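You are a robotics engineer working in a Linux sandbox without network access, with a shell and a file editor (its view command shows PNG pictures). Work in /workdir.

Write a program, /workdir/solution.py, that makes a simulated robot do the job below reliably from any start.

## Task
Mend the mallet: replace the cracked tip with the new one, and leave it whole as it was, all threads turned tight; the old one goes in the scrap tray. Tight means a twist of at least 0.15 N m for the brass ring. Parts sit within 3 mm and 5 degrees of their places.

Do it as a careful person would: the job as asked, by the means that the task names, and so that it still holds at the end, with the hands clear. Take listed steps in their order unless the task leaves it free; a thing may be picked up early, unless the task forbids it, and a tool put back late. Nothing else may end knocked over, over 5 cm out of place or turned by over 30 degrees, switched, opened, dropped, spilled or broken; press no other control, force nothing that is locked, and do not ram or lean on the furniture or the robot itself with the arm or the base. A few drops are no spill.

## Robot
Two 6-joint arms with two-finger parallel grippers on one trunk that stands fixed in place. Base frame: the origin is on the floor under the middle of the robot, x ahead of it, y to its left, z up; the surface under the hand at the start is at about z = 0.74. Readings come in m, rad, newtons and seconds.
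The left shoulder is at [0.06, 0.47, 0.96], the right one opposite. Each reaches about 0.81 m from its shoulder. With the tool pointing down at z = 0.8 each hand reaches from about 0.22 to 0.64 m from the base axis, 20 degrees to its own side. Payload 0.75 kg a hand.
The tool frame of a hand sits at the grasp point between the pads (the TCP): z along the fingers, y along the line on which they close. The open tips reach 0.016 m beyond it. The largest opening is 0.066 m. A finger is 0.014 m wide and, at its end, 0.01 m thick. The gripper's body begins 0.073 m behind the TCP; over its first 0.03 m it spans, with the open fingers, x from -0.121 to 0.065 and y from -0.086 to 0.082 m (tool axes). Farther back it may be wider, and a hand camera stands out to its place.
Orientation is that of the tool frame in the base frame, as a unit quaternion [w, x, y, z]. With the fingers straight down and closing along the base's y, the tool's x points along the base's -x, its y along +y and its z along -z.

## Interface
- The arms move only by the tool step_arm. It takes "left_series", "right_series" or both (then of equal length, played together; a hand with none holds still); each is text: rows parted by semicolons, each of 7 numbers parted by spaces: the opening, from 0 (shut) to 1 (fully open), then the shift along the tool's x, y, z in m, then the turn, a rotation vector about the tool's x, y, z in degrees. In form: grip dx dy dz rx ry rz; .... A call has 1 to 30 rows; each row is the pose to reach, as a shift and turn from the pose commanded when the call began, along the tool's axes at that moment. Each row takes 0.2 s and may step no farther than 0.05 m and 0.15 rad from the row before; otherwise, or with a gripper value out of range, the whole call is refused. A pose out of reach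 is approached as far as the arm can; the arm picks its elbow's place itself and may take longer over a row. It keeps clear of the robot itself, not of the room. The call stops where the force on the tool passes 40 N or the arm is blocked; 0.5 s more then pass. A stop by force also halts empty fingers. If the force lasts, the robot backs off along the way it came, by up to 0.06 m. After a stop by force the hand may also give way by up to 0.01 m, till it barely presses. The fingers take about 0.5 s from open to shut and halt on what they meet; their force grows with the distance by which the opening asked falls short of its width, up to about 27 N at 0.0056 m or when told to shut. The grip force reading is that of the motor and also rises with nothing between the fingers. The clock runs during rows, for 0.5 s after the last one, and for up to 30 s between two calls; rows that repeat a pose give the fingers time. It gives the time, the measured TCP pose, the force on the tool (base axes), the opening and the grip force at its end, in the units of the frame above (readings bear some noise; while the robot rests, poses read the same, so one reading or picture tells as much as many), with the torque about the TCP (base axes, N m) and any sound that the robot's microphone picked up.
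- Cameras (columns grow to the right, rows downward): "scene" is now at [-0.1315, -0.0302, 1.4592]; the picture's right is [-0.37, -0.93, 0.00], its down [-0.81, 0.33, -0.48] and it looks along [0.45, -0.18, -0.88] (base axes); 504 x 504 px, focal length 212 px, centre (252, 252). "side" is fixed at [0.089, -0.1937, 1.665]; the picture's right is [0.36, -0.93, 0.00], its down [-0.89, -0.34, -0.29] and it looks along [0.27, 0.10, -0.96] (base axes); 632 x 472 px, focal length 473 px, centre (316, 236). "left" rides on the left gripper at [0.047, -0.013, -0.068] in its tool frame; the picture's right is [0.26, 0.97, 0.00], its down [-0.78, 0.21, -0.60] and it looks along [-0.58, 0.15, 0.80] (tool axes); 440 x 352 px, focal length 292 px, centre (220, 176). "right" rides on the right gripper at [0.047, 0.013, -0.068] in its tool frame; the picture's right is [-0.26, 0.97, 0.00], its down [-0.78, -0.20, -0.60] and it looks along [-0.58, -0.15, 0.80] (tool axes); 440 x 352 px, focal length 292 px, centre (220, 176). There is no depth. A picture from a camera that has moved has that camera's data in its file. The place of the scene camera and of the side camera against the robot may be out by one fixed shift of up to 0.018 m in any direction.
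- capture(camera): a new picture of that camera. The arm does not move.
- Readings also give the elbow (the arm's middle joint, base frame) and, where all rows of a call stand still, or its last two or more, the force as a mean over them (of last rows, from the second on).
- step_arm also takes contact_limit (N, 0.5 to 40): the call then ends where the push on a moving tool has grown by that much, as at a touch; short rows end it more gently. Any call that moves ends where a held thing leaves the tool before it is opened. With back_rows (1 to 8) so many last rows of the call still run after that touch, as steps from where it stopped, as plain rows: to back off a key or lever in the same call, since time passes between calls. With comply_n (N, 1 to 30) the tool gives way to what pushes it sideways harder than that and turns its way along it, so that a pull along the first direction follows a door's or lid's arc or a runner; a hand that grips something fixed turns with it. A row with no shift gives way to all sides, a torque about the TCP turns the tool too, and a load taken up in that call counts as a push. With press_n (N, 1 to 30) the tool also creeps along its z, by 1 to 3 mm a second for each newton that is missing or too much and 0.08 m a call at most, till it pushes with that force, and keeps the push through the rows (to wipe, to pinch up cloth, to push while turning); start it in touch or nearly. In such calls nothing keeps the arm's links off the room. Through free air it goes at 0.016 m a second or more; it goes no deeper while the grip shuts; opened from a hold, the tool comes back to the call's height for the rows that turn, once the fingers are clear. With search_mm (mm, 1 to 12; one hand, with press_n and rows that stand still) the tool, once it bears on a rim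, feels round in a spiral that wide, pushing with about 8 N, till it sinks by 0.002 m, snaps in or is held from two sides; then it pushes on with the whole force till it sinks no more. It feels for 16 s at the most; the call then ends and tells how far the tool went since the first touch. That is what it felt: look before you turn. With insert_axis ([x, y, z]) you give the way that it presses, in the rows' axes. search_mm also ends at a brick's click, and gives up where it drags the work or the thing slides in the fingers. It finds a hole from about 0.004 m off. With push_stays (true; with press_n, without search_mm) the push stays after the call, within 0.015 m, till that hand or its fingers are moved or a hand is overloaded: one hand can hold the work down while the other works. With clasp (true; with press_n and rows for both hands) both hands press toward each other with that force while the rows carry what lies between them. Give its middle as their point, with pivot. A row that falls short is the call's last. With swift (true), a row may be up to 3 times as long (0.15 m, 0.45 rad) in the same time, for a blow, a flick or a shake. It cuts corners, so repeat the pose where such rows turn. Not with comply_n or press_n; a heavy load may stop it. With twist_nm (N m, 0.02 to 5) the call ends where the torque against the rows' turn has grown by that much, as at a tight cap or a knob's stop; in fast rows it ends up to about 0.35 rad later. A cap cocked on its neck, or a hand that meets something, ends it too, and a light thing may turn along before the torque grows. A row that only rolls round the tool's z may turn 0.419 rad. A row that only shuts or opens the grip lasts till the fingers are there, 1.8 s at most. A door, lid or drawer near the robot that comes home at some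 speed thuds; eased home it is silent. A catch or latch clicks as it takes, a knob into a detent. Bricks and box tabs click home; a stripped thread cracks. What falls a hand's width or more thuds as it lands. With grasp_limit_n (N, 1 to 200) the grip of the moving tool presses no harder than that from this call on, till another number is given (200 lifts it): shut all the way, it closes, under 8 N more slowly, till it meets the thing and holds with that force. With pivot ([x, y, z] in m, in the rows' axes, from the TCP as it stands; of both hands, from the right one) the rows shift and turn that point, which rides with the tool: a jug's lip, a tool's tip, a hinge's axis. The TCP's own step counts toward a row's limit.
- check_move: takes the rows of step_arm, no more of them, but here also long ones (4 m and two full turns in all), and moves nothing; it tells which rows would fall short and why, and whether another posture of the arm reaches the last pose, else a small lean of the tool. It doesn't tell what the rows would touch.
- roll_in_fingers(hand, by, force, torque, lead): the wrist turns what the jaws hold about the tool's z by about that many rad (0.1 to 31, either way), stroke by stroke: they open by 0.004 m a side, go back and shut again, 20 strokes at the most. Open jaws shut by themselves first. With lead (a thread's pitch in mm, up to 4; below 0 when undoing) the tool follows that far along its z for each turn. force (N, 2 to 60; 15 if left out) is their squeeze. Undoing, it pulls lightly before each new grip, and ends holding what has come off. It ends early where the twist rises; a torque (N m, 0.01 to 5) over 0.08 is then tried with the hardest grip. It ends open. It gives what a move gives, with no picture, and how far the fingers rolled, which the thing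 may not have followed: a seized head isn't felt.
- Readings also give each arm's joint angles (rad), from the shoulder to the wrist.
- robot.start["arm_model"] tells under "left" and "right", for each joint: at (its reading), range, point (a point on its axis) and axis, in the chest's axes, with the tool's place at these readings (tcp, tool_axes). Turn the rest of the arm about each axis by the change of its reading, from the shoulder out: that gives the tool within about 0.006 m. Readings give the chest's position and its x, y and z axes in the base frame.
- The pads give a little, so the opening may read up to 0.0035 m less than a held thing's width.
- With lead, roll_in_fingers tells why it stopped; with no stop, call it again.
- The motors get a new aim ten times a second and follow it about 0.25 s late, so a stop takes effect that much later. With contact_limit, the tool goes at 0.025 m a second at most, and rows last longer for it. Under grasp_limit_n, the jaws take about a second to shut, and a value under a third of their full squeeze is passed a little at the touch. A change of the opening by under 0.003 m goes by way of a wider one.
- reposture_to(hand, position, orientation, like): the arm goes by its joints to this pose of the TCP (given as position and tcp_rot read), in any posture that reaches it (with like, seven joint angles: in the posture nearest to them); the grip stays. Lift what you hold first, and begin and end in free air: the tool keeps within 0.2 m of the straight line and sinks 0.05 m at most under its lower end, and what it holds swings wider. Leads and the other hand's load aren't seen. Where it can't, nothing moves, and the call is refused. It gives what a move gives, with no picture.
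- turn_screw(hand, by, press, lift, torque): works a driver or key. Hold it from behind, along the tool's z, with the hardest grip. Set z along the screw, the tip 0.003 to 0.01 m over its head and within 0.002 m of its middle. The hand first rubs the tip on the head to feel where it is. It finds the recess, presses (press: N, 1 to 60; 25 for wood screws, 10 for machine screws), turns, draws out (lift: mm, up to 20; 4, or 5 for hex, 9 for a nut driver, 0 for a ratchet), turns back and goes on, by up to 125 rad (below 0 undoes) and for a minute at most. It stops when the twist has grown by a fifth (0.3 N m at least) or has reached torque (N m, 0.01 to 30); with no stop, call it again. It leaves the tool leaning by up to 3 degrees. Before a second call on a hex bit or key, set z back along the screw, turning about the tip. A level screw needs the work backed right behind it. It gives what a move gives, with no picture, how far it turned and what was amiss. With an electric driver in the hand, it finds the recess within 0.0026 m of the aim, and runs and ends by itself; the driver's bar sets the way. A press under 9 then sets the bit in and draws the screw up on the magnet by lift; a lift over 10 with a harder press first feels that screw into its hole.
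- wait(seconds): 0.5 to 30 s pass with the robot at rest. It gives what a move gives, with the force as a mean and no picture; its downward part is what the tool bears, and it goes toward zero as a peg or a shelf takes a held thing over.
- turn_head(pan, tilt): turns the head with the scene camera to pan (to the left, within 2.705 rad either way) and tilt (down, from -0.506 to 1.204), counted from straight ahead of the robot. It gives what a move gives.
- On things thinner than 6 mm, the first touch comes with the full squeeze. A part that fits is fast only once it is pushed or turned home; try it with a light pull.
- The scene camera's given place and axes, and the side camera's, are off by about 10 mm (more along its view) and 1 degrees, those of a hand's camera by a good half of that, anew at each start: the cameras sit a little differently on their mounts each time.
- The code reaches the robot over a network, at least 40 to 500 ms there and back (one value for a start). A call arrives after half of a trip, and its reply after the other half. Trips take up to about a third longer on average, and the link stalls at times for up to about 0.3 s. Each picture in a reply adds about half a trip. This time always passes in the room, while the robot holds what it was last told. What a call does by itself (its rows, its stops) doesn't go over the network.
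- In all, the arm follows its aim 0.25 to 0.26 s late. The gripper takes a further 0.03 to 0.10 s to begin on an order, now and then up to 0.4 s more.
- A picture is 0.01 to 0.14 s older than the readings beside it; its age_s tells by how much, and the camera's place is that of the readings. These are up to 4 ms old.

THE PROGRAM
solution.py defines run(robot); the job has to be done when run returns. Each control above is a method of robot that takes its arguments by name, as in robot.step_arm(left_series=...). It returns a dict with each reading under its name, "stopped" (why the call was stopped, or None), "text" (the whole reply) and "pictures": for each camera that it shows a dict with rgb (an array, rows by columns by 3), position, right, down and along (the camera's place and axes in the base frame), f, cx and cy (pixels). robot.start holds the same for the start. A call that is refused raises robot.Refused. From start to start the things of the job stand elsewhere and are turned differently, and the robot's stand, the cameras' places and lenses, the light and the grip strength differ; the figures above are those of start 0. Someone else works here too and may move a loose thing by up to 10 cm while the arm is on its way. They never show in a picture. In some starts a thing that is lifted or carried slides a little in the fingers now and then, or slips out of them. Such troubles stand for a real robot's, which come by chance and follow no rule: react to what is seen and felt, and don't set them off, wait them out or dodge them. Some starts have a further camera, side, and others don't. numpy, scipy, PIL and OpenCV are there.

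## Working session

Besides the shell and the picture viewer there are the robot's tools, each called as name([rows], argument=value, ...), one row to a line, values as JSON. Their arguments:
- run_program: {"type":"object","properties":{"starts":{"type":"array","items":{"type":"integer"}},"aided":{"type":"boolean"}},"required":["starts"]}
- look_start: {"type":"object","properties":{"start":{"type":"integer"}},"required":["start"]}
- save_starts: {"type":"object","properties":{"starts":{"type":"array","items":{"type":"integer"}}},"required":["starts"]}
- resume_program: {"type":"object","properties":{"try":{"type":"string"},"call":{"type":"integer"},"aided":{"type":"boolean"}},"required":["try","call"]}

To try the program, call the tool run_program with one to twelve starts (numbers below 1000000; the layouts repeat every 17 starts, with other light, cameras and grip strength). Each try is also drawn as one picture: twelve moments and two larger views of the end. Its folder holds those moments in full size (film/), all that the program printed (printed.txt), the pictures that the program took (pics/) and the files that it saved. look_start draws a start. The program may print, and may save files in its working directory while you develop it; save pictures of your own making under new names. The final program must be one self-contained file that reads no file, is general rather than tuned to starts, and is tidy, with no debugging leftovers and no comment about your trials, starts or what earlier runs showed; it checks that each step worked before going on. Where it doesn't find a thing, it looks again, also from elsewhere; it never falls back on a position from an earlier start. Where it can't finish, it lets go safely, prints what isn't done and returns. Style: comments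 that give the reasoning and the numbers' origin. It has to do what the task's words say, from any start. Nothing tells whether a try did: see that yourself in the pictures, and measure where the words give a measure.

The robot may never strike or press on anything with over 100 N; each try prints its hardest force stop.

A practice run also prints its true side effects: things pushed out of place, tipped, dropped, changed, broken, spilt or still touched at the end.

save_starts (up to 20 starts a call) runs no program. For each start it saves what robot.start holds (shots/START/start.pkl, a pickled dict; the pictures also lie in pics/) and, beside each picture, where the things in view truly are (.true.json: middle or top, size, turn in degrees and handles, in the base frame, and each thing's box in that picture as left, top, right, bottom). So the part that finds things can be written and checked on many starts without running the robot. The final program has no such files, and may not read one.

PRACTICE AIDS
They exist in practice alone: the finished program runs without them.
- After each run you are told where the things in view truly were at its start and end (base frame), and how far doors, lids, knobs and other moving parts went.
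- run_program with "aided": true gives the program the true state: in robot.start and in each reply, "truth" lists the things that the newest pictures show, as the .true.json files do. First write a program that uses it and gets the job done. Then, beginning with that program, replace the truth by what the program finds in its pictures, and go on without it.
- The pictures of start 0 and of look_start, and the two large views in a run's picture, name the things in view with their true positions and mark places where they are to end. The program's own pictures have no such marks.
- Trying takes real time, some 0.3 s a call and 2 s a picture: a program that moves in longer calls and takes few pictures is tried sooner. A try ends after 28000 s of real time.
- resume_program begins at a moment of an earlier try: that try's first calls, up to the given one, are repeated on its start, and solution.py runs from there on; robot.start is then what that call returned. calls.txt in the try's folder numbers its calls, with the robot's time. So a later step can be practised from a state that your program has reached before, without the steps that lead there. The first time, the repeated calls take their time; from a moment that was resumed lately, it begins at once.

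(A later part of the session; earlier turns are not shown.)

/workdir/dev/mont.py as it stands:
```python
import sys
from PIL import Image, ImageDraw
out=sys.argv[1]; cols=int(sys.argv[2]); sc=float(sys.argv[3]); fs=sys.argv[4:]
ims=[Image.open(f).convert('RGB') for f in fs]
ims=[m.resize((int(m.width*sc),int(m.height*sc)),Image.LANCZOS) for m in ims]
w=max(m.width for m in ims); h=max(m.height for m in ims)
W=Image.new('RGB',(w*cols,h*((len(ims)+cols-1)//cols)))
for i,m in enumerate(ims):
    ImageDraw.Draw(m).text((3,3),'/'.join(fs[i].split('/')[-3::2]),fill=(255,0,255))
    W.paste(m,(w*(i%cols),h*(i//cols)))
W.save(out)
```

run_program(starts=[0], aided=true)

```text
start 0: the program ran to its end; ended at 157 s after 94 calls; force stops 0; side effects: mallet old tip is still touched; picture: runs/010_start0/film.png
truly, at the start (base frame, m): tip middle [0.297, -0.254, 0.76], turned 160.0 degrees; brass ring middle [0.36, -0.08, 0.805], turned -90.0 degrees; cracked tip middle [0.36, -0.08, 0.813], turned -90.0 degrees; scrap tray top [0.34, 0.03, 0.752], turned -90.0 degrees; scrap tray middle [0.34, 0.03, 0.759], turned -90.0 degrees; mallet middle [0.36, -0.167, 0.777], turned -90.0 degrees; mallet work board middle [0.38, -0.12, 0.765], turned -90.0 degrees; folded yellow t-shirt middle [0.37, -0.605, 0.771], turned -89.0 degrees; mallet leaflet middle [0.723, -0.072, 0.873], turned -83.0 degrees; folded yellow t-shirt middle [0.38, -0.601, 0.75], turned -91.0 degrees
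truly, at the end (base frame, m): tip middle [0.297, -0.254, 0.76], turned 160.0 degrees; brass ring middle [0.292, -0.139, 0.755], turned -126.0 degrees; cracked tip middle [0.358, -0.083, 0.856], turned -94.0 degrees; scrap tray top [0.34, 0.03, 0.752], turned -90.0 degrees; mallet middle [0.36, -0.167, 0.777], turned -90.0 degrees; mallet work board middle [0.38, -0.12, 0.765], turned -90.0 degrees; scrap tray middle [0.34, 0.03, 0.759], turned -90.0 degrees; black two-by-four brick middle [0.37, 0.479, 0.746], turned -88.0 degrees; black two-by-four brick middle [0.324, 0.514, 0.746], turned 88.0 degrees; black two-by-four brick middle [0.274, 0.512, 0.746], turned -90.0 degrees; black two-by-four brick middle [0.376, 0.545, 0.746], turned 86.0 degrees; black two-by-six brick middle [0.324, 0.591, 0.746], turned -91.0 degrees; black two-by-six brick middle [0.274, 0.588, 0.746], turned 92.0 degrees; yellow two-by-two brick middle [0.373, 0.603, 0.746], turned 95.0 degrees; mallet leaflet middle [0.723, -0.072, 0.873], turned -83.0 degrees; white base plate middle [0.33, 0.729, 0.742], turned -88.0 degrees
[  1.00 -87.00  29.00] yaw -90.0 tilt 0;
   settle 1 [-0.24  0.67  0.66  0.08  0.08 -0.11]
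1 -0.12 brass ring [ 0.00 -1.00 59.00] yaw 146.0 tilt 0; mallet [  0.00 -87.00  29.00] yaw -90.0 tilt 0;
   settle 3 [ 0.70 -1.85 -1.00 -0.30 -0.11  0.10]
2 -0.11 brass ring [ 1.00 -1.00 61.00] yaw 83.0 tilt 0; mallet [  1.00 -87.00  29.00] yaw -90.0 tilt 0;
  lifted brass ring [ 0.00 -1.00 61.00] yaw 83.0 tilt 0; cracked tip [ 0.00 -1.00 66.00] yaw -90.0 tilt 0; mallet [  1.00 -87.00  29.00] yaw -90.0 tilt 0;
   settle 2 [ 0.37 -0.42  0.63 -0.00  0.11  0.06]
3 -0.06 brass ring [ 1.00  0.00 62.00] yaw 21.0 tilt 1; mallet [  0.00 -87.00  29.00] yaw -90.0 tilt 0;
  lifted brass ring [ 1.00  0.00 66.00] yaw 21.0 tilt 1; cracked tip [ 1.00 -1.00 65.00] yaw -90.0 tilt 0; mallet [  0.00 -87.00  29.00] yaw -90.0 tilt 0;
[ 0.70  2.30 -0.30] brass ring [ 0.00 -1.00 66.00] yaw 21.0 tilt 1; cracked tip [ 1.00 -1.00 65.00] yaw -90.0 tilt 0; [-0.48 -0.82 74.93 -0.18 -0.31]
[ 2.60  1.60 -1.60] brass ring [ 0.00 -2.00 67.00] yaw 21.0 tilt 0; cracked tip [ 0.00 -1.00 65.00] yaw -92.0 tilt 1; [-0.74 -2.20 76.40 -0.21  0.45]
[ 1.30  2.70 -2.50] brass ring [ 1.00  1.00 72.00] yaw 21.0 tilt 1; cracked tip [ 0.00  0.00 65.00] yaw -89.0 tilt 0; [ 0.33  0.79 81.46 -0.09 -0.14]
[ 0.70  1.00 -1.70] brass ring [ 0.00 -1.00 81.00] yaw 21.0 tilt 0; cracked tip [ 0.00  0.00 65.00] yaw -89.0 tilt 0; [-0.26 -0.66 90.09 -0.08  0.37]
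[ 3.10  2.90 -1.10] brass ring [ 0.00  1.00 91.00] yaw 21.0 tilt 0; cracked tip [ 0.00  0.00 65.00] yaw -89.0 tilt 0; [-0.26  0.90 99.96  0.14 -0.03]
[ 1.20  2.10 -1.10] brass ring [ -1.00  -2.00 111.00] yaw 21.0 tilt 1; cracked tip [ 0.00  0.00 65.00] yaw -89.0 tilt 0; [ -1.58  -1.71 119.88  -0.23  -0.15]
[-2.30 -3.10  1.80] brass ring [-69.00 -59.00   8.00] yaw -126.0 tilt 0;
[ 0.10 -1.30  0.40] brass ring [-68.00 -59.00   7.00] yaw -126.0 tilt 0;
   settle 6 [-0.32  1.05  0.39  0.35  0.15 -0.27]
   settle 6 [ 1.13  0.85  0.45  0.24 -0.28  0.05]
0.0225 cracked tip [ 0.00 -1.00 65.00] yaw -93.0 tilt 0;
[ 3.30  3.50 -0.20] cracked tip [ 0.00  0.00 71.00] yaw -94.0 tilt 4; mallet [  0.00 -87.00  29.00] yaw -90.0 tilt 0;
[ 2.00  3.60 -0.10] cracked tip [ 0.00 -1.00 78.00] yaw -93.0 tilt 4; mallet [  0.00 -87.00  29.00] yaw -90.0 tilt 0;
[-0.20  0.20 -0.20] cracked tip [-1.00 -2.00 89.00] yaw -94.0 tilt 4; mallet [  0.00 -87.00  29.00] yaw -90.0 tilt 0;
[-1.30 -0.20 -0.90] cracked tip [ -2.00  -2.00 108.00] yaw -94.0 tilt 4; mallet [  0.00 -87.00  29.00] yaw -90.0 tilt 0;
```

```bash
cd /workdir; ls; ls dev runs; wc -l dev/*.py; cat dev/vis.py
```

```text
dev
pics
runs
shots
solution.py
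start0
summ.py
tmp
dev:
core.py
data.py
e1.py
e2.py
e3.py
e4.py
e5.py
fing.py
fing2.py
kin.py
lib0.py
mont.py
off.py
ov.py
scn.py
vis.py

runs:
002_start15
004_start0
005_start0
005_start1
005_start12
005_start3
005_start4
005_start5
006_start0
006_start5
007_start0
008_start0
009_start0
010_start0
  124 dev/core.py
   12 dev/data.py
   21 dev/e1.py
   24 dev/e2.py
   19 dev/e3.py
   20 dev/e4.py
   31 dev/e5.py
   70 dev/fing.py
   41 dev/fing2.py
   20 dev/kin.py
   34 dev/lib0.py
   11 dev/mont.py
   24 dev/off.py
   30 dev/ov.py
   77 dev/scn.py
  158 dev/vis.py
  716 total
import cv2
import numpy as np
from scipy.spatial.transform import Rotation

MM = 0.001
DEG = np.pi / 180
def pose(R=None, p=(0, 0, 0)):
    T = np.eye(4)
    if R is not None: T[:3, :3] = R
    T[:3, 3] = p
    return T
def turn(v): return Rotation.from_rotvec(np.asarray(v, float)).as_matrix()
def turn_of(R): return Rotation.from_matrix(R[:3, :3]).as_rotvec()
def inv(T): return pose(T[:3, :3].T, -T[:3, :3].T @ T[:3, 3])
def apply(T, X): return np.asarray(X, float) @ T[:3, :3].T + T[:3, 3]
def unit(v): return np.asarray(v, float) / (np.linalg.norm(v, axis=-1, keepdims=True) + 1e-12)

class Picture:
    def __init__(self, data):
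        self.rgb = data['rgb'].astype(np.float32)
        self.f = data['f']
        self.centre = np.array([data['cx'], data['cy']]) - 0.5
        U, _, Vt = np.linalg.svd(np.c_[data['right'], data['down'], data['along']])
        self.told = pose(U @ Vt, data['position'])
        self.h, self.w = self.rgb.shape[:2]
        self.grey = self.rgb.mean(2)
        soft = cv2.GaussianBlur(self.rgb, (0, 0), 1.5)
        R, G, B = soft[..., 0], soft[..., 1], soft[..., 2]
        pale = (B > 0.6 * np.percentile(B, 99)) & (B > 0.78 * R) & (soft.max(2) < 250)
        if pale.sum() < 200: pale = B >= np.percentile(B, 97)
        self.white = np.median(soft[pale], 0)
        self.bal = self.rgb / self.white
        self.warm = self.bal[..., 0] - self.bal[..., 2]
        self.dark = (soft / self.white).max(2) < 0.36
    def project(self, Xc):
        return self.centre + self.f * Xc[..., :2] / np.maximum(Xc[..., 2:], 1e-3)
    def inside(self, px, margin=0):
        return (px[..., 0] >= margin) & (px[..., 0] <= self.w - 1 - margin) & (px[..., 1] >= margin) & (px[..., 1] <= self.h - 1 - margin)
    def at(self, image, px):
        x = np.clip(np.rint(px[..., 0]), 0, self.w - 1).astype(int)
        y = np.clip(np.rint(px[..., 1]), 0, self.h - 1).astype(int)
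        return image[y, x]
    def edge_offsets(self, image, px, normal, reach, least):
        """offset along normal to the nearest strong fall of image"""
        t = np.arange(-reach - 2.5, reach + 2.6, 0.5)
        along = normal[:, ::-1] * [1, -1]
        prof = 0
        for side in (-1, 0, 1):
            Q = ((px + side * along)[:, None] + t[:, None] * normal[:, None]).astype(np.float32)
            prof = prof + cv2.remap(image, Q[..., 0], Q[..., 1], cv2.INTER_LINEAR, borderMode=cv2.BORDER_REPLICATE) / 3
        fall = prof[:, :-4] - prof[:, 4:]
        t = t[2:-2]
        peak = np.zeros(fall.shape, bool)
        peak[:, 1:-1] = (fall[:, 1:-1] >= fall[:, :-2]) & (fall[:, 1:-1] > fall[:, 2:])
        merit = np.where(peak & (fall > least), np.minimum(fall, 4 * least) + 0.2 * fall, 0) * np.exp(-0.5 * (t / reach) ** 2)
        k = np.clip(merit.argmax(1), 1, len(t) - 2)
        i = np.arange(len(px))
        a, b, c = fall[i, k - 1], fall[i, k], fall[i, k + 1]
        off = t[k] + 0.25 * np.clip((a - c) / np.minimum(a - 2 * b + c, -1e-9), -1, 1)
        return off, merit.max(1) > 0

_al = unit([-0.577, -0.1523, 0.8024]); _rt = unit([_al[1], -_al[0], 0])
def nominal_mount(side):
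    s = 1 if side == 'right' else -1
    al = unit([-0.577, -0.1523 * s, 0.8024]); rt = unit([al[1], -al[0], 0])
    return pose(np.c_[rt, np.cross(al, rt), al], [0.047, 0.013 * s, -0.0677])

FINGER = MM * np.array([[[8.25, 2.32, 16.0], [15.69, 17.5, -20.0]], [[8.0, -0.26, 16.2], [-1.5, 0.02, 16.05]], [[-1.51, -0.02, 16.0], [-14.38, 3.52, -20.0]]])
def finger_edges(width, model=None):
    model = FINGER if model is None else model
    X, D, S = [], [], []
    for s in (-1, 1):
        for j, (lo, hi, n) in enumerate(((0, 0.8, 24), (0.25, 0.75, 6), (0.02, 1.0, 24))):
            a, b = (model[j] + [0, width / 2, 0]) * [1, s, 1]
            X.append(a + np.linspace(lo, hi, n)[:, None] * (b - a))
            D.append(np.tile(unit(b - a) * s * (1, -1, -1)[j], (n, 1)))
    return np.vstack(X), np.vstack(D)
def normals(pic, T, X, D):
    px = pic.project(apply(T, X))
    d = unit(pic.project(apply(T, X + 1e-4 * D)) - px)
    return px, d[:, ::-1] * [1, -1]
def step(x): return pose(turn(x[3:]), x[:3])
def solve(residual, n_par, sigma, scale, x=None, rounds=6):
    """robust Gauss-Newton"""
    x = np.zeros(n_par) if x is None else x.copy()
    for _ in range(rounds):
        r = residual(x)
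        J = np.stack([(residual(x + 1e-6 * e) - r) / 1e-6 for e in np.eye(n_par)], 1)
        w = 1 / (1 + (r / scale) ** 2) ** 2 / scale ** 2 / 4
        H = J.T @ (w[:, None] * J) + np.diag(1 / sigma ** 2)
        x = x - np.linalg.solve(H, J.T @ (w * r) + x / sigma ** 2)
    return x, residual(x), np.linalg.inv(H)

def fit_mount(side, views, model=None):
    M0 = nominal_mount(side)
    g = np.arange(-18, 18.1, 1.5) * MM
    grid = np.stack(np.meshgrid(g, g, g), -1).reshape(-1, 3)
    score = -0.5 * ((grid / 0.005) ** 2).sum(1) * 0.002
    for pic, width in views:
        X, D = finger_edges(width, model)
        _, n = normals(pic, inv(M0), X, D)
        X, n = X[::3], n[::3]
        px = pic.project((X[None] - M0[:3, 3] - grid[:, None]) @ M0[:3, :3])
        light = cv2.GaussianBlur(np.clip(pic.bal.max(2), 0.25, 0.55), (0, 0), 2)
        score = score + (pic.at(light, px + 4 * n) - pic.at(light, px - 4 * n)).mean(1)
    x = np.r_[grid[score.argmax()], 0, 0, 0]
    mount = lambda x: pose(turn(x[3:]) @ M0[:3, :3], M0[:3, 3] + x[:3])
    for reach in (7, 4, 2.5, 2):
        found = []; total = 0
        for pic, width in views:
            X, D = finger_edges(width, model)
            px, n = normals(pic, inv(mount(x)), X, D)
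            off, ok = pic.edge_offsets(-pic.bal.mean(2), px, n, reach, 0.06)
            ok &= pic.inside(px, 4); total += pic.inside(px, 4).sum()
            found.append((pic, X[ok], n[ok], (px + off[:, None] * n)[ok], ok))
        res = lambda x: np.concatenate([((pic.project(apply(inv(mount(x)), X)) - q) * n).sum(1) for pic, X, n, q, _ in found])
        x, r, C = solve(res, 6, np.array([5 * MM] * 3 + [0.5 * DEG] * 3), reach / 4, x)
    return mount(x), (np.abs(r) < 0.8).sum() / total, found, x

def box(x0, x1, y0, y1, z0, z1):
    return MM * np.array([[x, y, z] for x in (x0, x1) for y in (y0, y1) for z in (z0, z1)], float)
def lathe(profile, sides=48, phase=0.0):
    a = phase + np.arange(sides) * 2 * np.pi / sides
    return MM * np.vstack([np.c_[r * np.cos(a), r * np.sin(a), np.full(sides, z)] for r, z in profile])

def outline(pic, T, solids, spacing=4.0):
    """solids: list of (vertices, warm, weight) painted in order. Returns vertex pair indices and fractions"""
    ids = np.zeros((pic.h, pic.w), np.uint8)
    hulls = []
    for k, (V, warm, weight) in enumerate(solids):
        Vc = apply(T, V)
        if Vc[:, 2].min() < 0.01:
            hulls.append(None); continue
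        px = pic.project(Vc)
        h = cv2.convexHull(px.astype(np.float32), returnPoints=False)[:, 0]
        cv2.fillConvexPoly(ids, np.rint(np.clip(px[h], -2e4, 2e4) * 16).astype(np.int32), k + 1, shift=4)
        hulls.append((h, px[h], Vc[h, 2]))
    warm_of = np.array([0] + [s[1] for s in solids])
    out = []
    for k, hull in enumerate(hulls):
        if hull is None or solids[k][2] == 0: continue
        h, px, z = hull
        d = np.roll(px, -1, 0) - px
        L = np.linalg.norm(d, axis=1); cum = np.r_[0, np.cumsum(L)]
        s = np.arange(spacing / 2, cum[-1], spacing)
        i = np.searchsorted(cum, s) - 1; j = (i + 1) % len(h)
        u = (s - cum[i]) / L[i]
        p = px[i] + u[:, None] * d[i]
        n = unit(d[i])[:, ::-1] * [1, -1]
        own = (pic.at(ids, p - 1.5 * n) == k + 1)
        o1, o2 = pic.at(ids, p + 1.5 * n), pic.at(ids, p + 4 * n)
        sign = solids[k][1] - warm_of[o1]
        ok = own & (o1 < k + 1) & (warm_of[o1] == warm_of[o2]) & (sign != 0) & pic.inside(p, 3) & (warm_of[pic.at(ids, p - 4 * n)] == solids[k][1])
        v = u * z[i] / (u * z[i] + (1 - u) * z[j])
        out.append((k, h[i][ok], h[j][ok], v[ok], (n * sign[:, None])[ok]))
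    return out, ids
def points(solids, out):
    return np.vstack([solids[k][0][i] * (1 - v[:, None]) + solids[k][0][j] * v[:, None] for k, i, j, v, n in out] + [np.zeros((0, 3))])
```

```bash
cd /workdir; cat dev/kin.py dev/core.py dev/e5.py
```

```text
class Kin:
    def __init__(s, model, chest):
        use=[0,1,3,4,5,6]
        s.at=np.array(model['at'])[use]; s.range=np.array(model['range'])[use]
        s.point=np.array(model['point'])[use]+chest; s.axis=unit(np.array(model['axis'])[use])
        U,_,Vt=np.linalg.svd(np.array(model['tool_axes']).T)
        s.T0=pose(U@Vt,np.array(model['tcp'])+chest)
    def fk(s,q,jac=False):
        T=np.eye(4); A=[];P=[]
        for a,p,d in zip(s.axis,s.point,q-s.at):
            A.append(T[:3,:3]@a); P.append(apply(T,p)); R=turn(a*d); T=T@pose(R,p-R@p)
        T=T@s.T0
        if not jac: return T
        A=np.array(A); return T,np.c_[np.cross(A,T[:3,3]-np.array(P)),A].T
    def ik(s,G,q):
        q=np.array(q,float)
        for i in range(8):
            T,J=s.fk(q,True); e=np.r_[G[:3,3]-T[:3,3],turn_of(G[:3,:3]@T[:3,:3].T)]
            q=q+np.linalg.solve(J.T@J+1e-6*np.eye(6),J.T@e)
        return q
import pickle
np.set_printoptions(precision=2, suppress=True, linewidth=200, floatmode='fixed')
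FIXED=[(box(-30,30,-30,30,0,16),1,1),(box(131.7,155.8,-21.9,21.9,0,20),1,1),(box(131.7,155.8,10.5,21.9,0,41.3),1,1),(box(131.7,155.8,-21.9,-10.5,0,41.3),1,1)]
_h=lambda prof: lathe(prof,24)[:,[2,0,1]]+[0,0,30.2*MM]
MALLET=[(lathe([(15.8,16),(15.3,48)]),0,0),(_h([(6.8,15),(6.8,60)]),1,1),(_h([(6.8,60),(9.35,120)]),1,1),(_h([(9.35,120),(9.35,183)]),1,1)]
RING=lathe([(18.28,0.8),(18.28,11.2)])
def board_edges():
    C=MM*np.array([[-170,-110,0],[250,-110,0],[250,150,0],[-170,150,0]])
    t=np.linspace(0.02,0.98,60)[:,None]
    return np.vstack([C[i]+t*(C[(i+1)%4]-C[i]) for i in range(4)]),np.vstack([np.tile(unit(C[(i+1)%4]-C[i]),(60,1)) for i in range(4)])
def scene_edges(pic,T,solids):
    out,ids=outline(pic,T,solids)
    X=points(solids,out); n=np.vstack([o[4] for o in out]+[np.zeros((0,2))])
    B,D=board_edges(); px,nb=normals(pic,T,B,D); ok=pic.inside(px,3)&(apply(T,B)[:,2]>0.03)&(pic.at(ids,px)==0)
    X=np.vstack([X,B[ok]]); n=np.vstack([n,nb[ok]]); px=pic.project(apply(T,X))
    free=pic.at(cv2.dilate(pic.dark.astype('u1'),np.ones((9,9))),px)==0
    return X[free],px[free],n[free]
def fit_scene(pic,T,solids,rough):
    if rough:
        X,px,n=scene_edges(pic,T,solids)
        g=np.arange(-60,61,3.); G=np.stack(np.meshgrid(g,g),-1).reshape(-1,2)
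        W=cv2.GaussianBlur(np.clip(pic.warm,0,0.25),(0,0),3); Q=px[None]+G[:,None]
        d=G[((pic.at(W,Q-5*n)-pic.at(W,Q+5*n))*pic.inside(Q)).sum(1).argmax()]/pic.f
        T=step(np.array([0,0,0,-d[1],d[0],0]))@T
    for reach in (16,12,8,6,4,3) if rough else (8,4,2.5):
        X,px,n=scene_edges(pic,T,solids)
        off,ok=pic.edge_offsets(pic.warm,px,n,reach,0.05); q=(px+off[:,None]*n)[ok]; X=X[ok]; n=n[ok]
        x,r,C=solve(lambda x:((pic.project(apply(step(x)@T,X))-q)*n).sum(1),6,np.array([.02]*3+[.1]*3)*(1 if rough else .1),reach/3)
        T=step(x)@T
    return T,(np.abs(r)<1).sum()/max(len(px),1)
def miss(A,B): return np.r_[A[:3,3]-B[:3,3],turn_of(A[:3,:3]@B[:3,:3].T)]
U6=np.array([1e3]*3+[1/DEG]*3)
USED=[0,1,3,4,5,6]
class Arm:
    def __init__(s,robot,side,site):
        s.robot=robot; s.side=side; s.sign=1 if side=='left' else -1
        s.K=Kin(robot.start['arm_model'][side],np.array(robot.start['chest position']))
        s.shoulder=s.K.point[1]; s.site=site
        s.offset=np.zeros(6); s.P=np.diag((np.array([1,1,1.5,2,2,4])*DEG)**2); s.fix=np.zeros(6)
        s.read(robot.start); s.aim=s.q.copy(); s.grip=1.0
        s.mid=np.array([0,-.010,0.002,0,0,0.]); s.band=np.array([.0055,.013,.009,.006,.005,.006])
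        s.mount=nominal_mount(side); s.seen=False; s.log=[]
    def read(s,r):
        s.r=r; q=np.array(r[s.side+'_joint angles'])[USED]; w=r[s.side+'_tcp_rot']
        s.told=pose(Rotation.from_quat([*w[1:],w[0]]).as_matrix(),r[s.side+'_position'])
        T,J=s.K.fk(q,True); W=1/np.array([.0002]*3+[.001]*3)
        s.q=q+np.linalg.lstsq(np.vstack([J*W[:,None],np.eye(6)/.0006]),np.r_[miss(s.told,T)*W,np.zeros(6)],rcond=None)[0]
        s.width=r[s.side+'_grip_width']; s.force=np.array(r[s.side+'_force']); s.torque=np.array(r[s.side+'_ft_torque'])
    def tool(s,q=None):
        T=s.K.fk((s.q if q is None else q)+s.offset); return pose(turn(s.fix[3:])@T[:3,:3],T[:3,3]+s.fix[:3])
    def joints(s,G,seed):
        return s.K.ik(pose(turn(-s.fix[3:])@G[:3,:3],G[:3,3]-s.fix[:3]),seed+s.offset)-s.offset
    def play(s,aims,**kw):
        T0=inv(s.K.fk(s.aim)); rows=[]; prev=s.aim
        for a in aims:
            e=miss(s.K.fk(a),s.K.fk(prev)); n=int(max(1,np.ceil(np.linalg.norm(e[:3])/.045),np.ceil(max(np.linalg.norm(e[3:]),np.abs(a-prev).max())/.14)))
            rows+=[prev+(a-prev)*k/n for k in range(1,n+1)]; prev=a
        while rows:
            part,rows=rows[:30],rows[30:]; T0=inv(s.K.fk(s.aim))
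            txt='; '.join(' '.join('%.5f'%v for v in (s.grip,*T[:3,3],*turn_of(T)/DEG)) for T in (T0@s.K.fk(a) for a in part))
            s.read(s.robot.step_arm(**{s.side+'_series':txt},**kw)); s.aim=part[-1]
            if s.r['stopped']: print('STOPPED',s.r['stopped']); return
    def move(s,G,pace=0.03,relax=True,hold=1,**kw):
        T=s.tool(); e=miss(G,T); n=int(max(1,np.ceil(np.linalg.norm(e[:3])/pace),np.ceil(np.linalg.norm(e[3:])/.12)))
        q=s.q; path=[]; way=np.zeros(6)
        for k in range(1,n+1):
            nq=s.joints(pose(turn(e[3:]*k/n)@T[:3,:3],T[:3,3]+e[:3]*k/n),q)
            way=np.where(np.abs(nq-q)>0.0006,np.sign(nq-q),way); q=nq
            path.append(q+s.mid+s.band*way)
        path+=[path[-1]]*hold+([q+s.mid] if relax else [])
        q0=s.q; s.play(path,**kw)
        err=q-s.q; s.log.append((q0,q,s.q,way,s.mid.copy(),s.band.copy(),relax,hold))
        if not s.r['stopped']:
            s.mid=s.mid+0.25*err*np.abs(way); s.band=np.clip(s.band+0.1*err*way,0.002,0.025)
        return miss(s.tool(),G)*U6
    def settle(s,G,tol=(.6,.6,.8),tries=6,**kw):
        for i in range(tries):
            e=s.move(G,**kw)
            if (np.abs(e[:3])<tol).all(): break
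        print('   settle',i+1,e)
    def roll(s,by,rise=0,**kw):
        T=s.tool(); T[2,3]+=rise; dq=s.joints(T,s.q)-s.q; dq[5]=by
        s.play([s.aim+dq],**kw)
    def set_grip(s,g,**kw):
        s.grip=g; s.play([s.aim,s.aim],**kw)
    def shot(s):
        r=s.robot.capture(camera=s.side); s.truth=r.get('truth'); return Picture(r['pictures'][s.side])
    def look(s,solids,pic=None):
        pic=pic or s.shot()
        T,qual=fit_scene(pic,inv(s.tool()@s.mount)@s.site,solids,not s.seen); s.seen=True
        M=s.site@inv(T)@inv(s.mount); d=miss(M,s.tool())*U6
        if qual>0.5:
            Rn=np.diag(np.array([.0005]*3+[.15*DEG]*3)**2); o=s.offset.copy()
            for _ in range(3):
                F,J=s.K.fk(s.q+o,True); Kg=s.P@J.T@np.linalg.inv(J@s.P@J.T+Rn); o=s.offset+Kg@(miss(M,F)+J@(o-s.offset))
            s.offset=o; s.P=(np.eye(6)-Kg@J)@s.P+np.eye(6)*(.03*DEG)**2; s.fix=miss(M,s.K.fk(s.q+o))
        s.qual=qual; s.innov=d
        return pic
    def upright(s,p,yaw=0,lean=0):
        u=unit((np.asarray(p)-s.shoulder)*[1,1,0]); a=np.arctan2(u[1],u[0])
        return pose(turn([0,0,a+yaw])@turn([0,-lean,0])@np.diag([-1.,1,-1]),p)
    def reachable(s,p,yaw=0):
        for lean in np.arange(0,40,.5)*DEG:
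            G=s.upright(p,yaw,lean)
            if np.linalg.norm(G[:3,3]-.2*G[:3,2]-s.shoulder)<.602: break
        return G
def truth(tr,name):
    for t in tr:
        if t['name']==name and 'centre' in t: return t
def show(a,*names):
    return ' '.join('%s %s yaw %s tilt %s;'%(n,(np.array(t['centre'])-a.site[:3,3])*1e3,t['yaw'],t['tilt']) for n in names for t in [truth(a.r['truth'],n)] if t)
def brief(r,side):
    return '\n'.join(l for l in r['text'].split('\n') if not l.startswith(('left_','right_','chest','head','truth')) or l.startswith((side+'_force',side+'_ft',side+'_gr')))
def setup(robot):
    t=truth(robot.start['truth'],'brass ring'); site=pose(turn([0,0,t['yaw']*DEG]),t['centre'][:2]+[.748])
    A={s:Arm(robot,s,site) for s in ('left','right')}
    a,b=sorted(A.values(),key=lambda a:np.linalg.norm(a.shoulder-site[:3,3]))
    b.move(b.upright([0.32,b.sign*0.40,1.02]))
    a.read(b.r); top=site[:3,3]
    a.move(a.reachable(top+[0,0,.17]))
    views=[]
    for g in (0.55,1): a.set_grip(g); views.append((a.shot(),a.width))
    a.mount,q,_,x=fit_mount(a.side,views); print(a.side,'mount',q,x*U6)
    return a,b,top,views[-1][0]
def run(robot):
    a,b,top,pic=setup(robot)
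    S=FIXED+MALLET+[(RING+[0,0,.05],1,1),(lathe([(9.9,62),(9.8,76)]),0,1)]
    a.look(S,pic)
    a.move(a.reachable(top+[0,0,.1])); a.look(S)
    a.move(a.reachable(top+[0,0,.1],-2.6)); a.look(S)
    z=.065
    for k in range(8):
        a.settle(a.upright(top+[0,0,z],-2.6),tries=3,tol=(.8,.8,1))
        a.set_grip(0)
        a.roll(-5.2,0.0012); print(k,a.torque[2],show(a,'brass ring','mallet'))
        z=truth(a.r['truth'],'brass ring')['centre'][2]-.748+.008
        if k>=2:
            T=a.tool(); G=T.copy(); G[2,3]+=.004; a.move(G); print('  lifted',show(a,'brass ring','cracked tip','mallet'))
            if truth(a.r['truth'],'mallet')['centre'][2]<.7785 and truth(a.r['truth'],'brass ring')['centre'][2]>z+.748-.008+.0015: break
            a.move(T)
        a.set_grip(.8); a.roll(5.2)
    for dz in (.004,.008,.012,.02,.03,.05):
        a.move(a.upright(top+[0,0,z+dz],2.6)); a.look(FIXED+MALLET); print(a.force,show(a,'brass ring','cracked tip'),miss(a.tool(),a.upright(top))[:5]*U6[:5])
    a.move(a.upright(top+[0,0,z+.05],0)); a.shot()
    spot=top+[-.07,-.06,0]
    a.move(a.upright(spot+[0,0,z+.05])); a.shot()
    a.move(a.upright(spot+[0,0,.025])); a.shot()
    a.move(a.upright(spot+[0,0,.013]),pace=.004); a.shot(); print(a.force,show(a,'brass ring'))
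    a.set_grip(.9); a.shot(); print(a.force,show(a,'brass ring'))
    a.move(a.upright(spot+[0,0,.05])); a.shot(); a.move(a.upright(spot+[0,0,.11]))
    a.move(a.upright(top+[0,0,.11])); a.look(FIXED+MALLET); a.set_grip(.55)
    a.settle(a.upright(top+[0,0,.09])); a.look(FIXED+MALLET)
    a.settle(a.upright(top+[0,0,.076])); a.look(FIXED+MALLET); a.set_grip(0); print(a.width,show(a,'cracked tip'))
    for h in (.082,.09,.10,.12):
        a.move(a.upright(top+[0,0,h])); a.look(FIXED+MALLET); print(a.force,show(a,'cracked tip','mallet'))
```

```bash
cd /workdir; ls runs/010_start0 runs/010_start0/pics; cat runs/010_start0/printed.txt | tail -60
```

```text
runs/010_start0:
calls.txt
film
film.png
pics
printed.txt
solution.py

runs/010_start0/pics:
000_left.json
000_left.png
000_right.json
000_right.png
000_scene.json
000_scene.png
000_side.json
000_side.png
005_right.json
005_right.png
007_right.json
007_right.png
010_right.json
010_right.png
013_right.json
013_right.png
059_right.json
059_right.png
062_right.json
062_right.png
064_right.json
064_right.png
066_right.json
066_right.png
068_right.json
068_right.png
071_right.json
071_right.png
073_right.json
073_right.png
076_right.json
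076_right.png
078_right.json
078_right.png
080_right.json
080_right.png
082_right.json
082_right.png
085_right.json
085_right.png
088_right.json
088_right.png
097_right.json
097_right.png
105_right.json
105_right.png
109_right.json
109_right.png
111_right.json
111_right.png
113_right.json
113_right.png
115_right.json
115_right.png
right mount 0.9074074074074074 [ 6.89  6.20 -3.75 -0.25 -0.16 -0.41]
   settle 3 [ 0.63 -1.02  0.12 -0.26 -0.02 -0.03]
0 -0.15 brass ring [ 1.00  0.00 58.00] yaw -152.0 tilt 0; mallet [  1.00 -87.00  29.00] yaw -90.0 tilt 0;
   settle 1 [-0.24  0.67  0.66  0.08  0.08 -0.11]
1 -0.12 brass ring [ 0.00 -1.00 59.00] yaw 146.0 tilt 0; mallet [  0.00 -87.00  29.00] yaw -90.0 tilt 0;
   settle 3 [ 0.70 -1.85 -1.00 -0.30 -0.11  0.10]
2 -0.11 brass ring [ 1.00 -1.00 61.00] yaw 83.0 tilt 0; mallet [  1.00 -87.00  29.00] yaw -90.0 tilt 0;
  lifted brass ring [ 0.00 -1.00 61.00] yaw 83.0 tilt 0; cracked tip [ 0.00 -1.00 66.00] yaw -90.0 tilt 0; mallet [  1.00 -87.00  29.00] yaw -90.0 tilt 0;
   settle 2 [ 0.37 -0.42  0.63 -0.00  0.11  0.06]
3 -0.06 brass ring [ 1.00  0.00 62.00] yaw 21.0 tilt 1; mallet [  0.00 -87.00  29.00] yaw -90.0 tilt 0;
  lifted brass ring [ 1.00  0.00 66.00] yaw 21.0 tilt 1; cracked tip [ 1.00 -1.00 65.00] yaw -90.0 tilt 0; mallet [  0.00 -87.00  29.00] yaw -90.0 tilt 0;
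[ 0.70  2.30 -0.30] brass ring [ 0.00 -1.00 66.00] yaw 21.0 tilt 1; cracked tip [ 1.00 -1.00 65.00] yaw -90.0 tilt 0; [-0.48 -0.82 74.93 -0.18 -0.31]
[ 2.60  1.60 -1.60] brass ring [ 0.00 -2.00 67.00] yaw 21.0 tilt 0; cracked tip [ 0.00 -1.00 65.00] yaw -92.0 tilt 1; [-0.74 -2.20 76.40 -0.21  0.45]
[ 1.30  2.70 -2.50] brass ring [ 1.00  1.00 72.00] yaw 21.0 tilt 1; cracked tip [ 0.00  0.00 65.00] yaw -89.0 tilt 0; [ 0.33  0.79 81.46 -0.09 -0.14]
[ 0.70  1.00 -1.70] brass ring [ 0.00 -1.00 81.00] yaw 21.0 tilt 0; cracked tip [ 0.00  0.00 65.00] yaw -89.0 tilt 0; [-0.26 -0.66 90.09 -0.08  0.37]
[ 3.10  2.90 -1.10] brass ring [ 0.00  1.00 91.00] yaw 21.0 tilt 0; cracked tip [ 0.00  0.00 65.00] yaw -89.0 tilt 0; [-0.26  0.90 99.96  0.14 -0.03]
[ 1.20  2.10 -1.10] brass ring [ -1.00  -2.00 111.00] yaw 21.0 tilt 1; cracked tip [ 0.00  0.00 65.00] yaw -89.0 tilt 0; [ -1.58  -1.71 119.88  -0.23  -0.15]
[-2.30 -3.10  1.80] brass ring [-69.00 -59.00   8.00] yaw -126.0 tilt 0;
[ 0.10 -1.30  0.40] brass ring [-68.00 -59.00   7.00] yaw -126.0 tilt 0;
   settle 6 [-0.32  1.05  0.39  0.35  0.15 -0.27]
   settle 6 [ 1.13  0.85  0.45  0.24 -0.28  0.05]
0.0225 cracked tip [ 0.00 -1.00 65.00] yaw -93.0 tilt 0;
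[ 3.30  3.50 -0.20] cracked tip [ 0.00  0.00 71.00] yaw -94.0 tilt 4; mallet [  0.00 -87.00  29.00] yaw -90.0 tilt 0;
[ 2.00  3.60 -0.10] cracked tip [ 0.00 -1.00 78.00] yaw -93.0 tilt 4; mallet [  0.00 -87.00  29.00] yaw -90.0 tilt 0;
[-0.20  0.20 -0.20] cracked tip [-1.00 -2.00 89.00] yaw -94.0 tilt 4; mallet [  0.00 -87.00  29.00] yaw -90.0 tilt 0;
[-1.30 -0.20 -0.90] cracked tip [ -2.00  -2.00 108.00] yaw -94.0 tilt 4; mallet [  0.00 -87.00  29.00] yaw -90.0 tilt 0;
```

```bash
cd /workdir; P=runs/010_start0/pics; python3 dev/mont.py tmp/m1.png 3 1.3 $P/010_right.png $P/013_right.png $P/059_right.png $P/066_right.png $P/071_right.png $P/073_right.png $P/076_right.png $P/080_right.png $P/082_right.png; python3 dev/mont.py tmp/m2.png 3 1.3 $P/085_right.png $P/088_right.png $P/097_right.png $P/105_right.png $P/109_right.png $P/111_right.png $P/113_right.png $P/115_right.png $P/007_right.png
```

```text
(no output)
```

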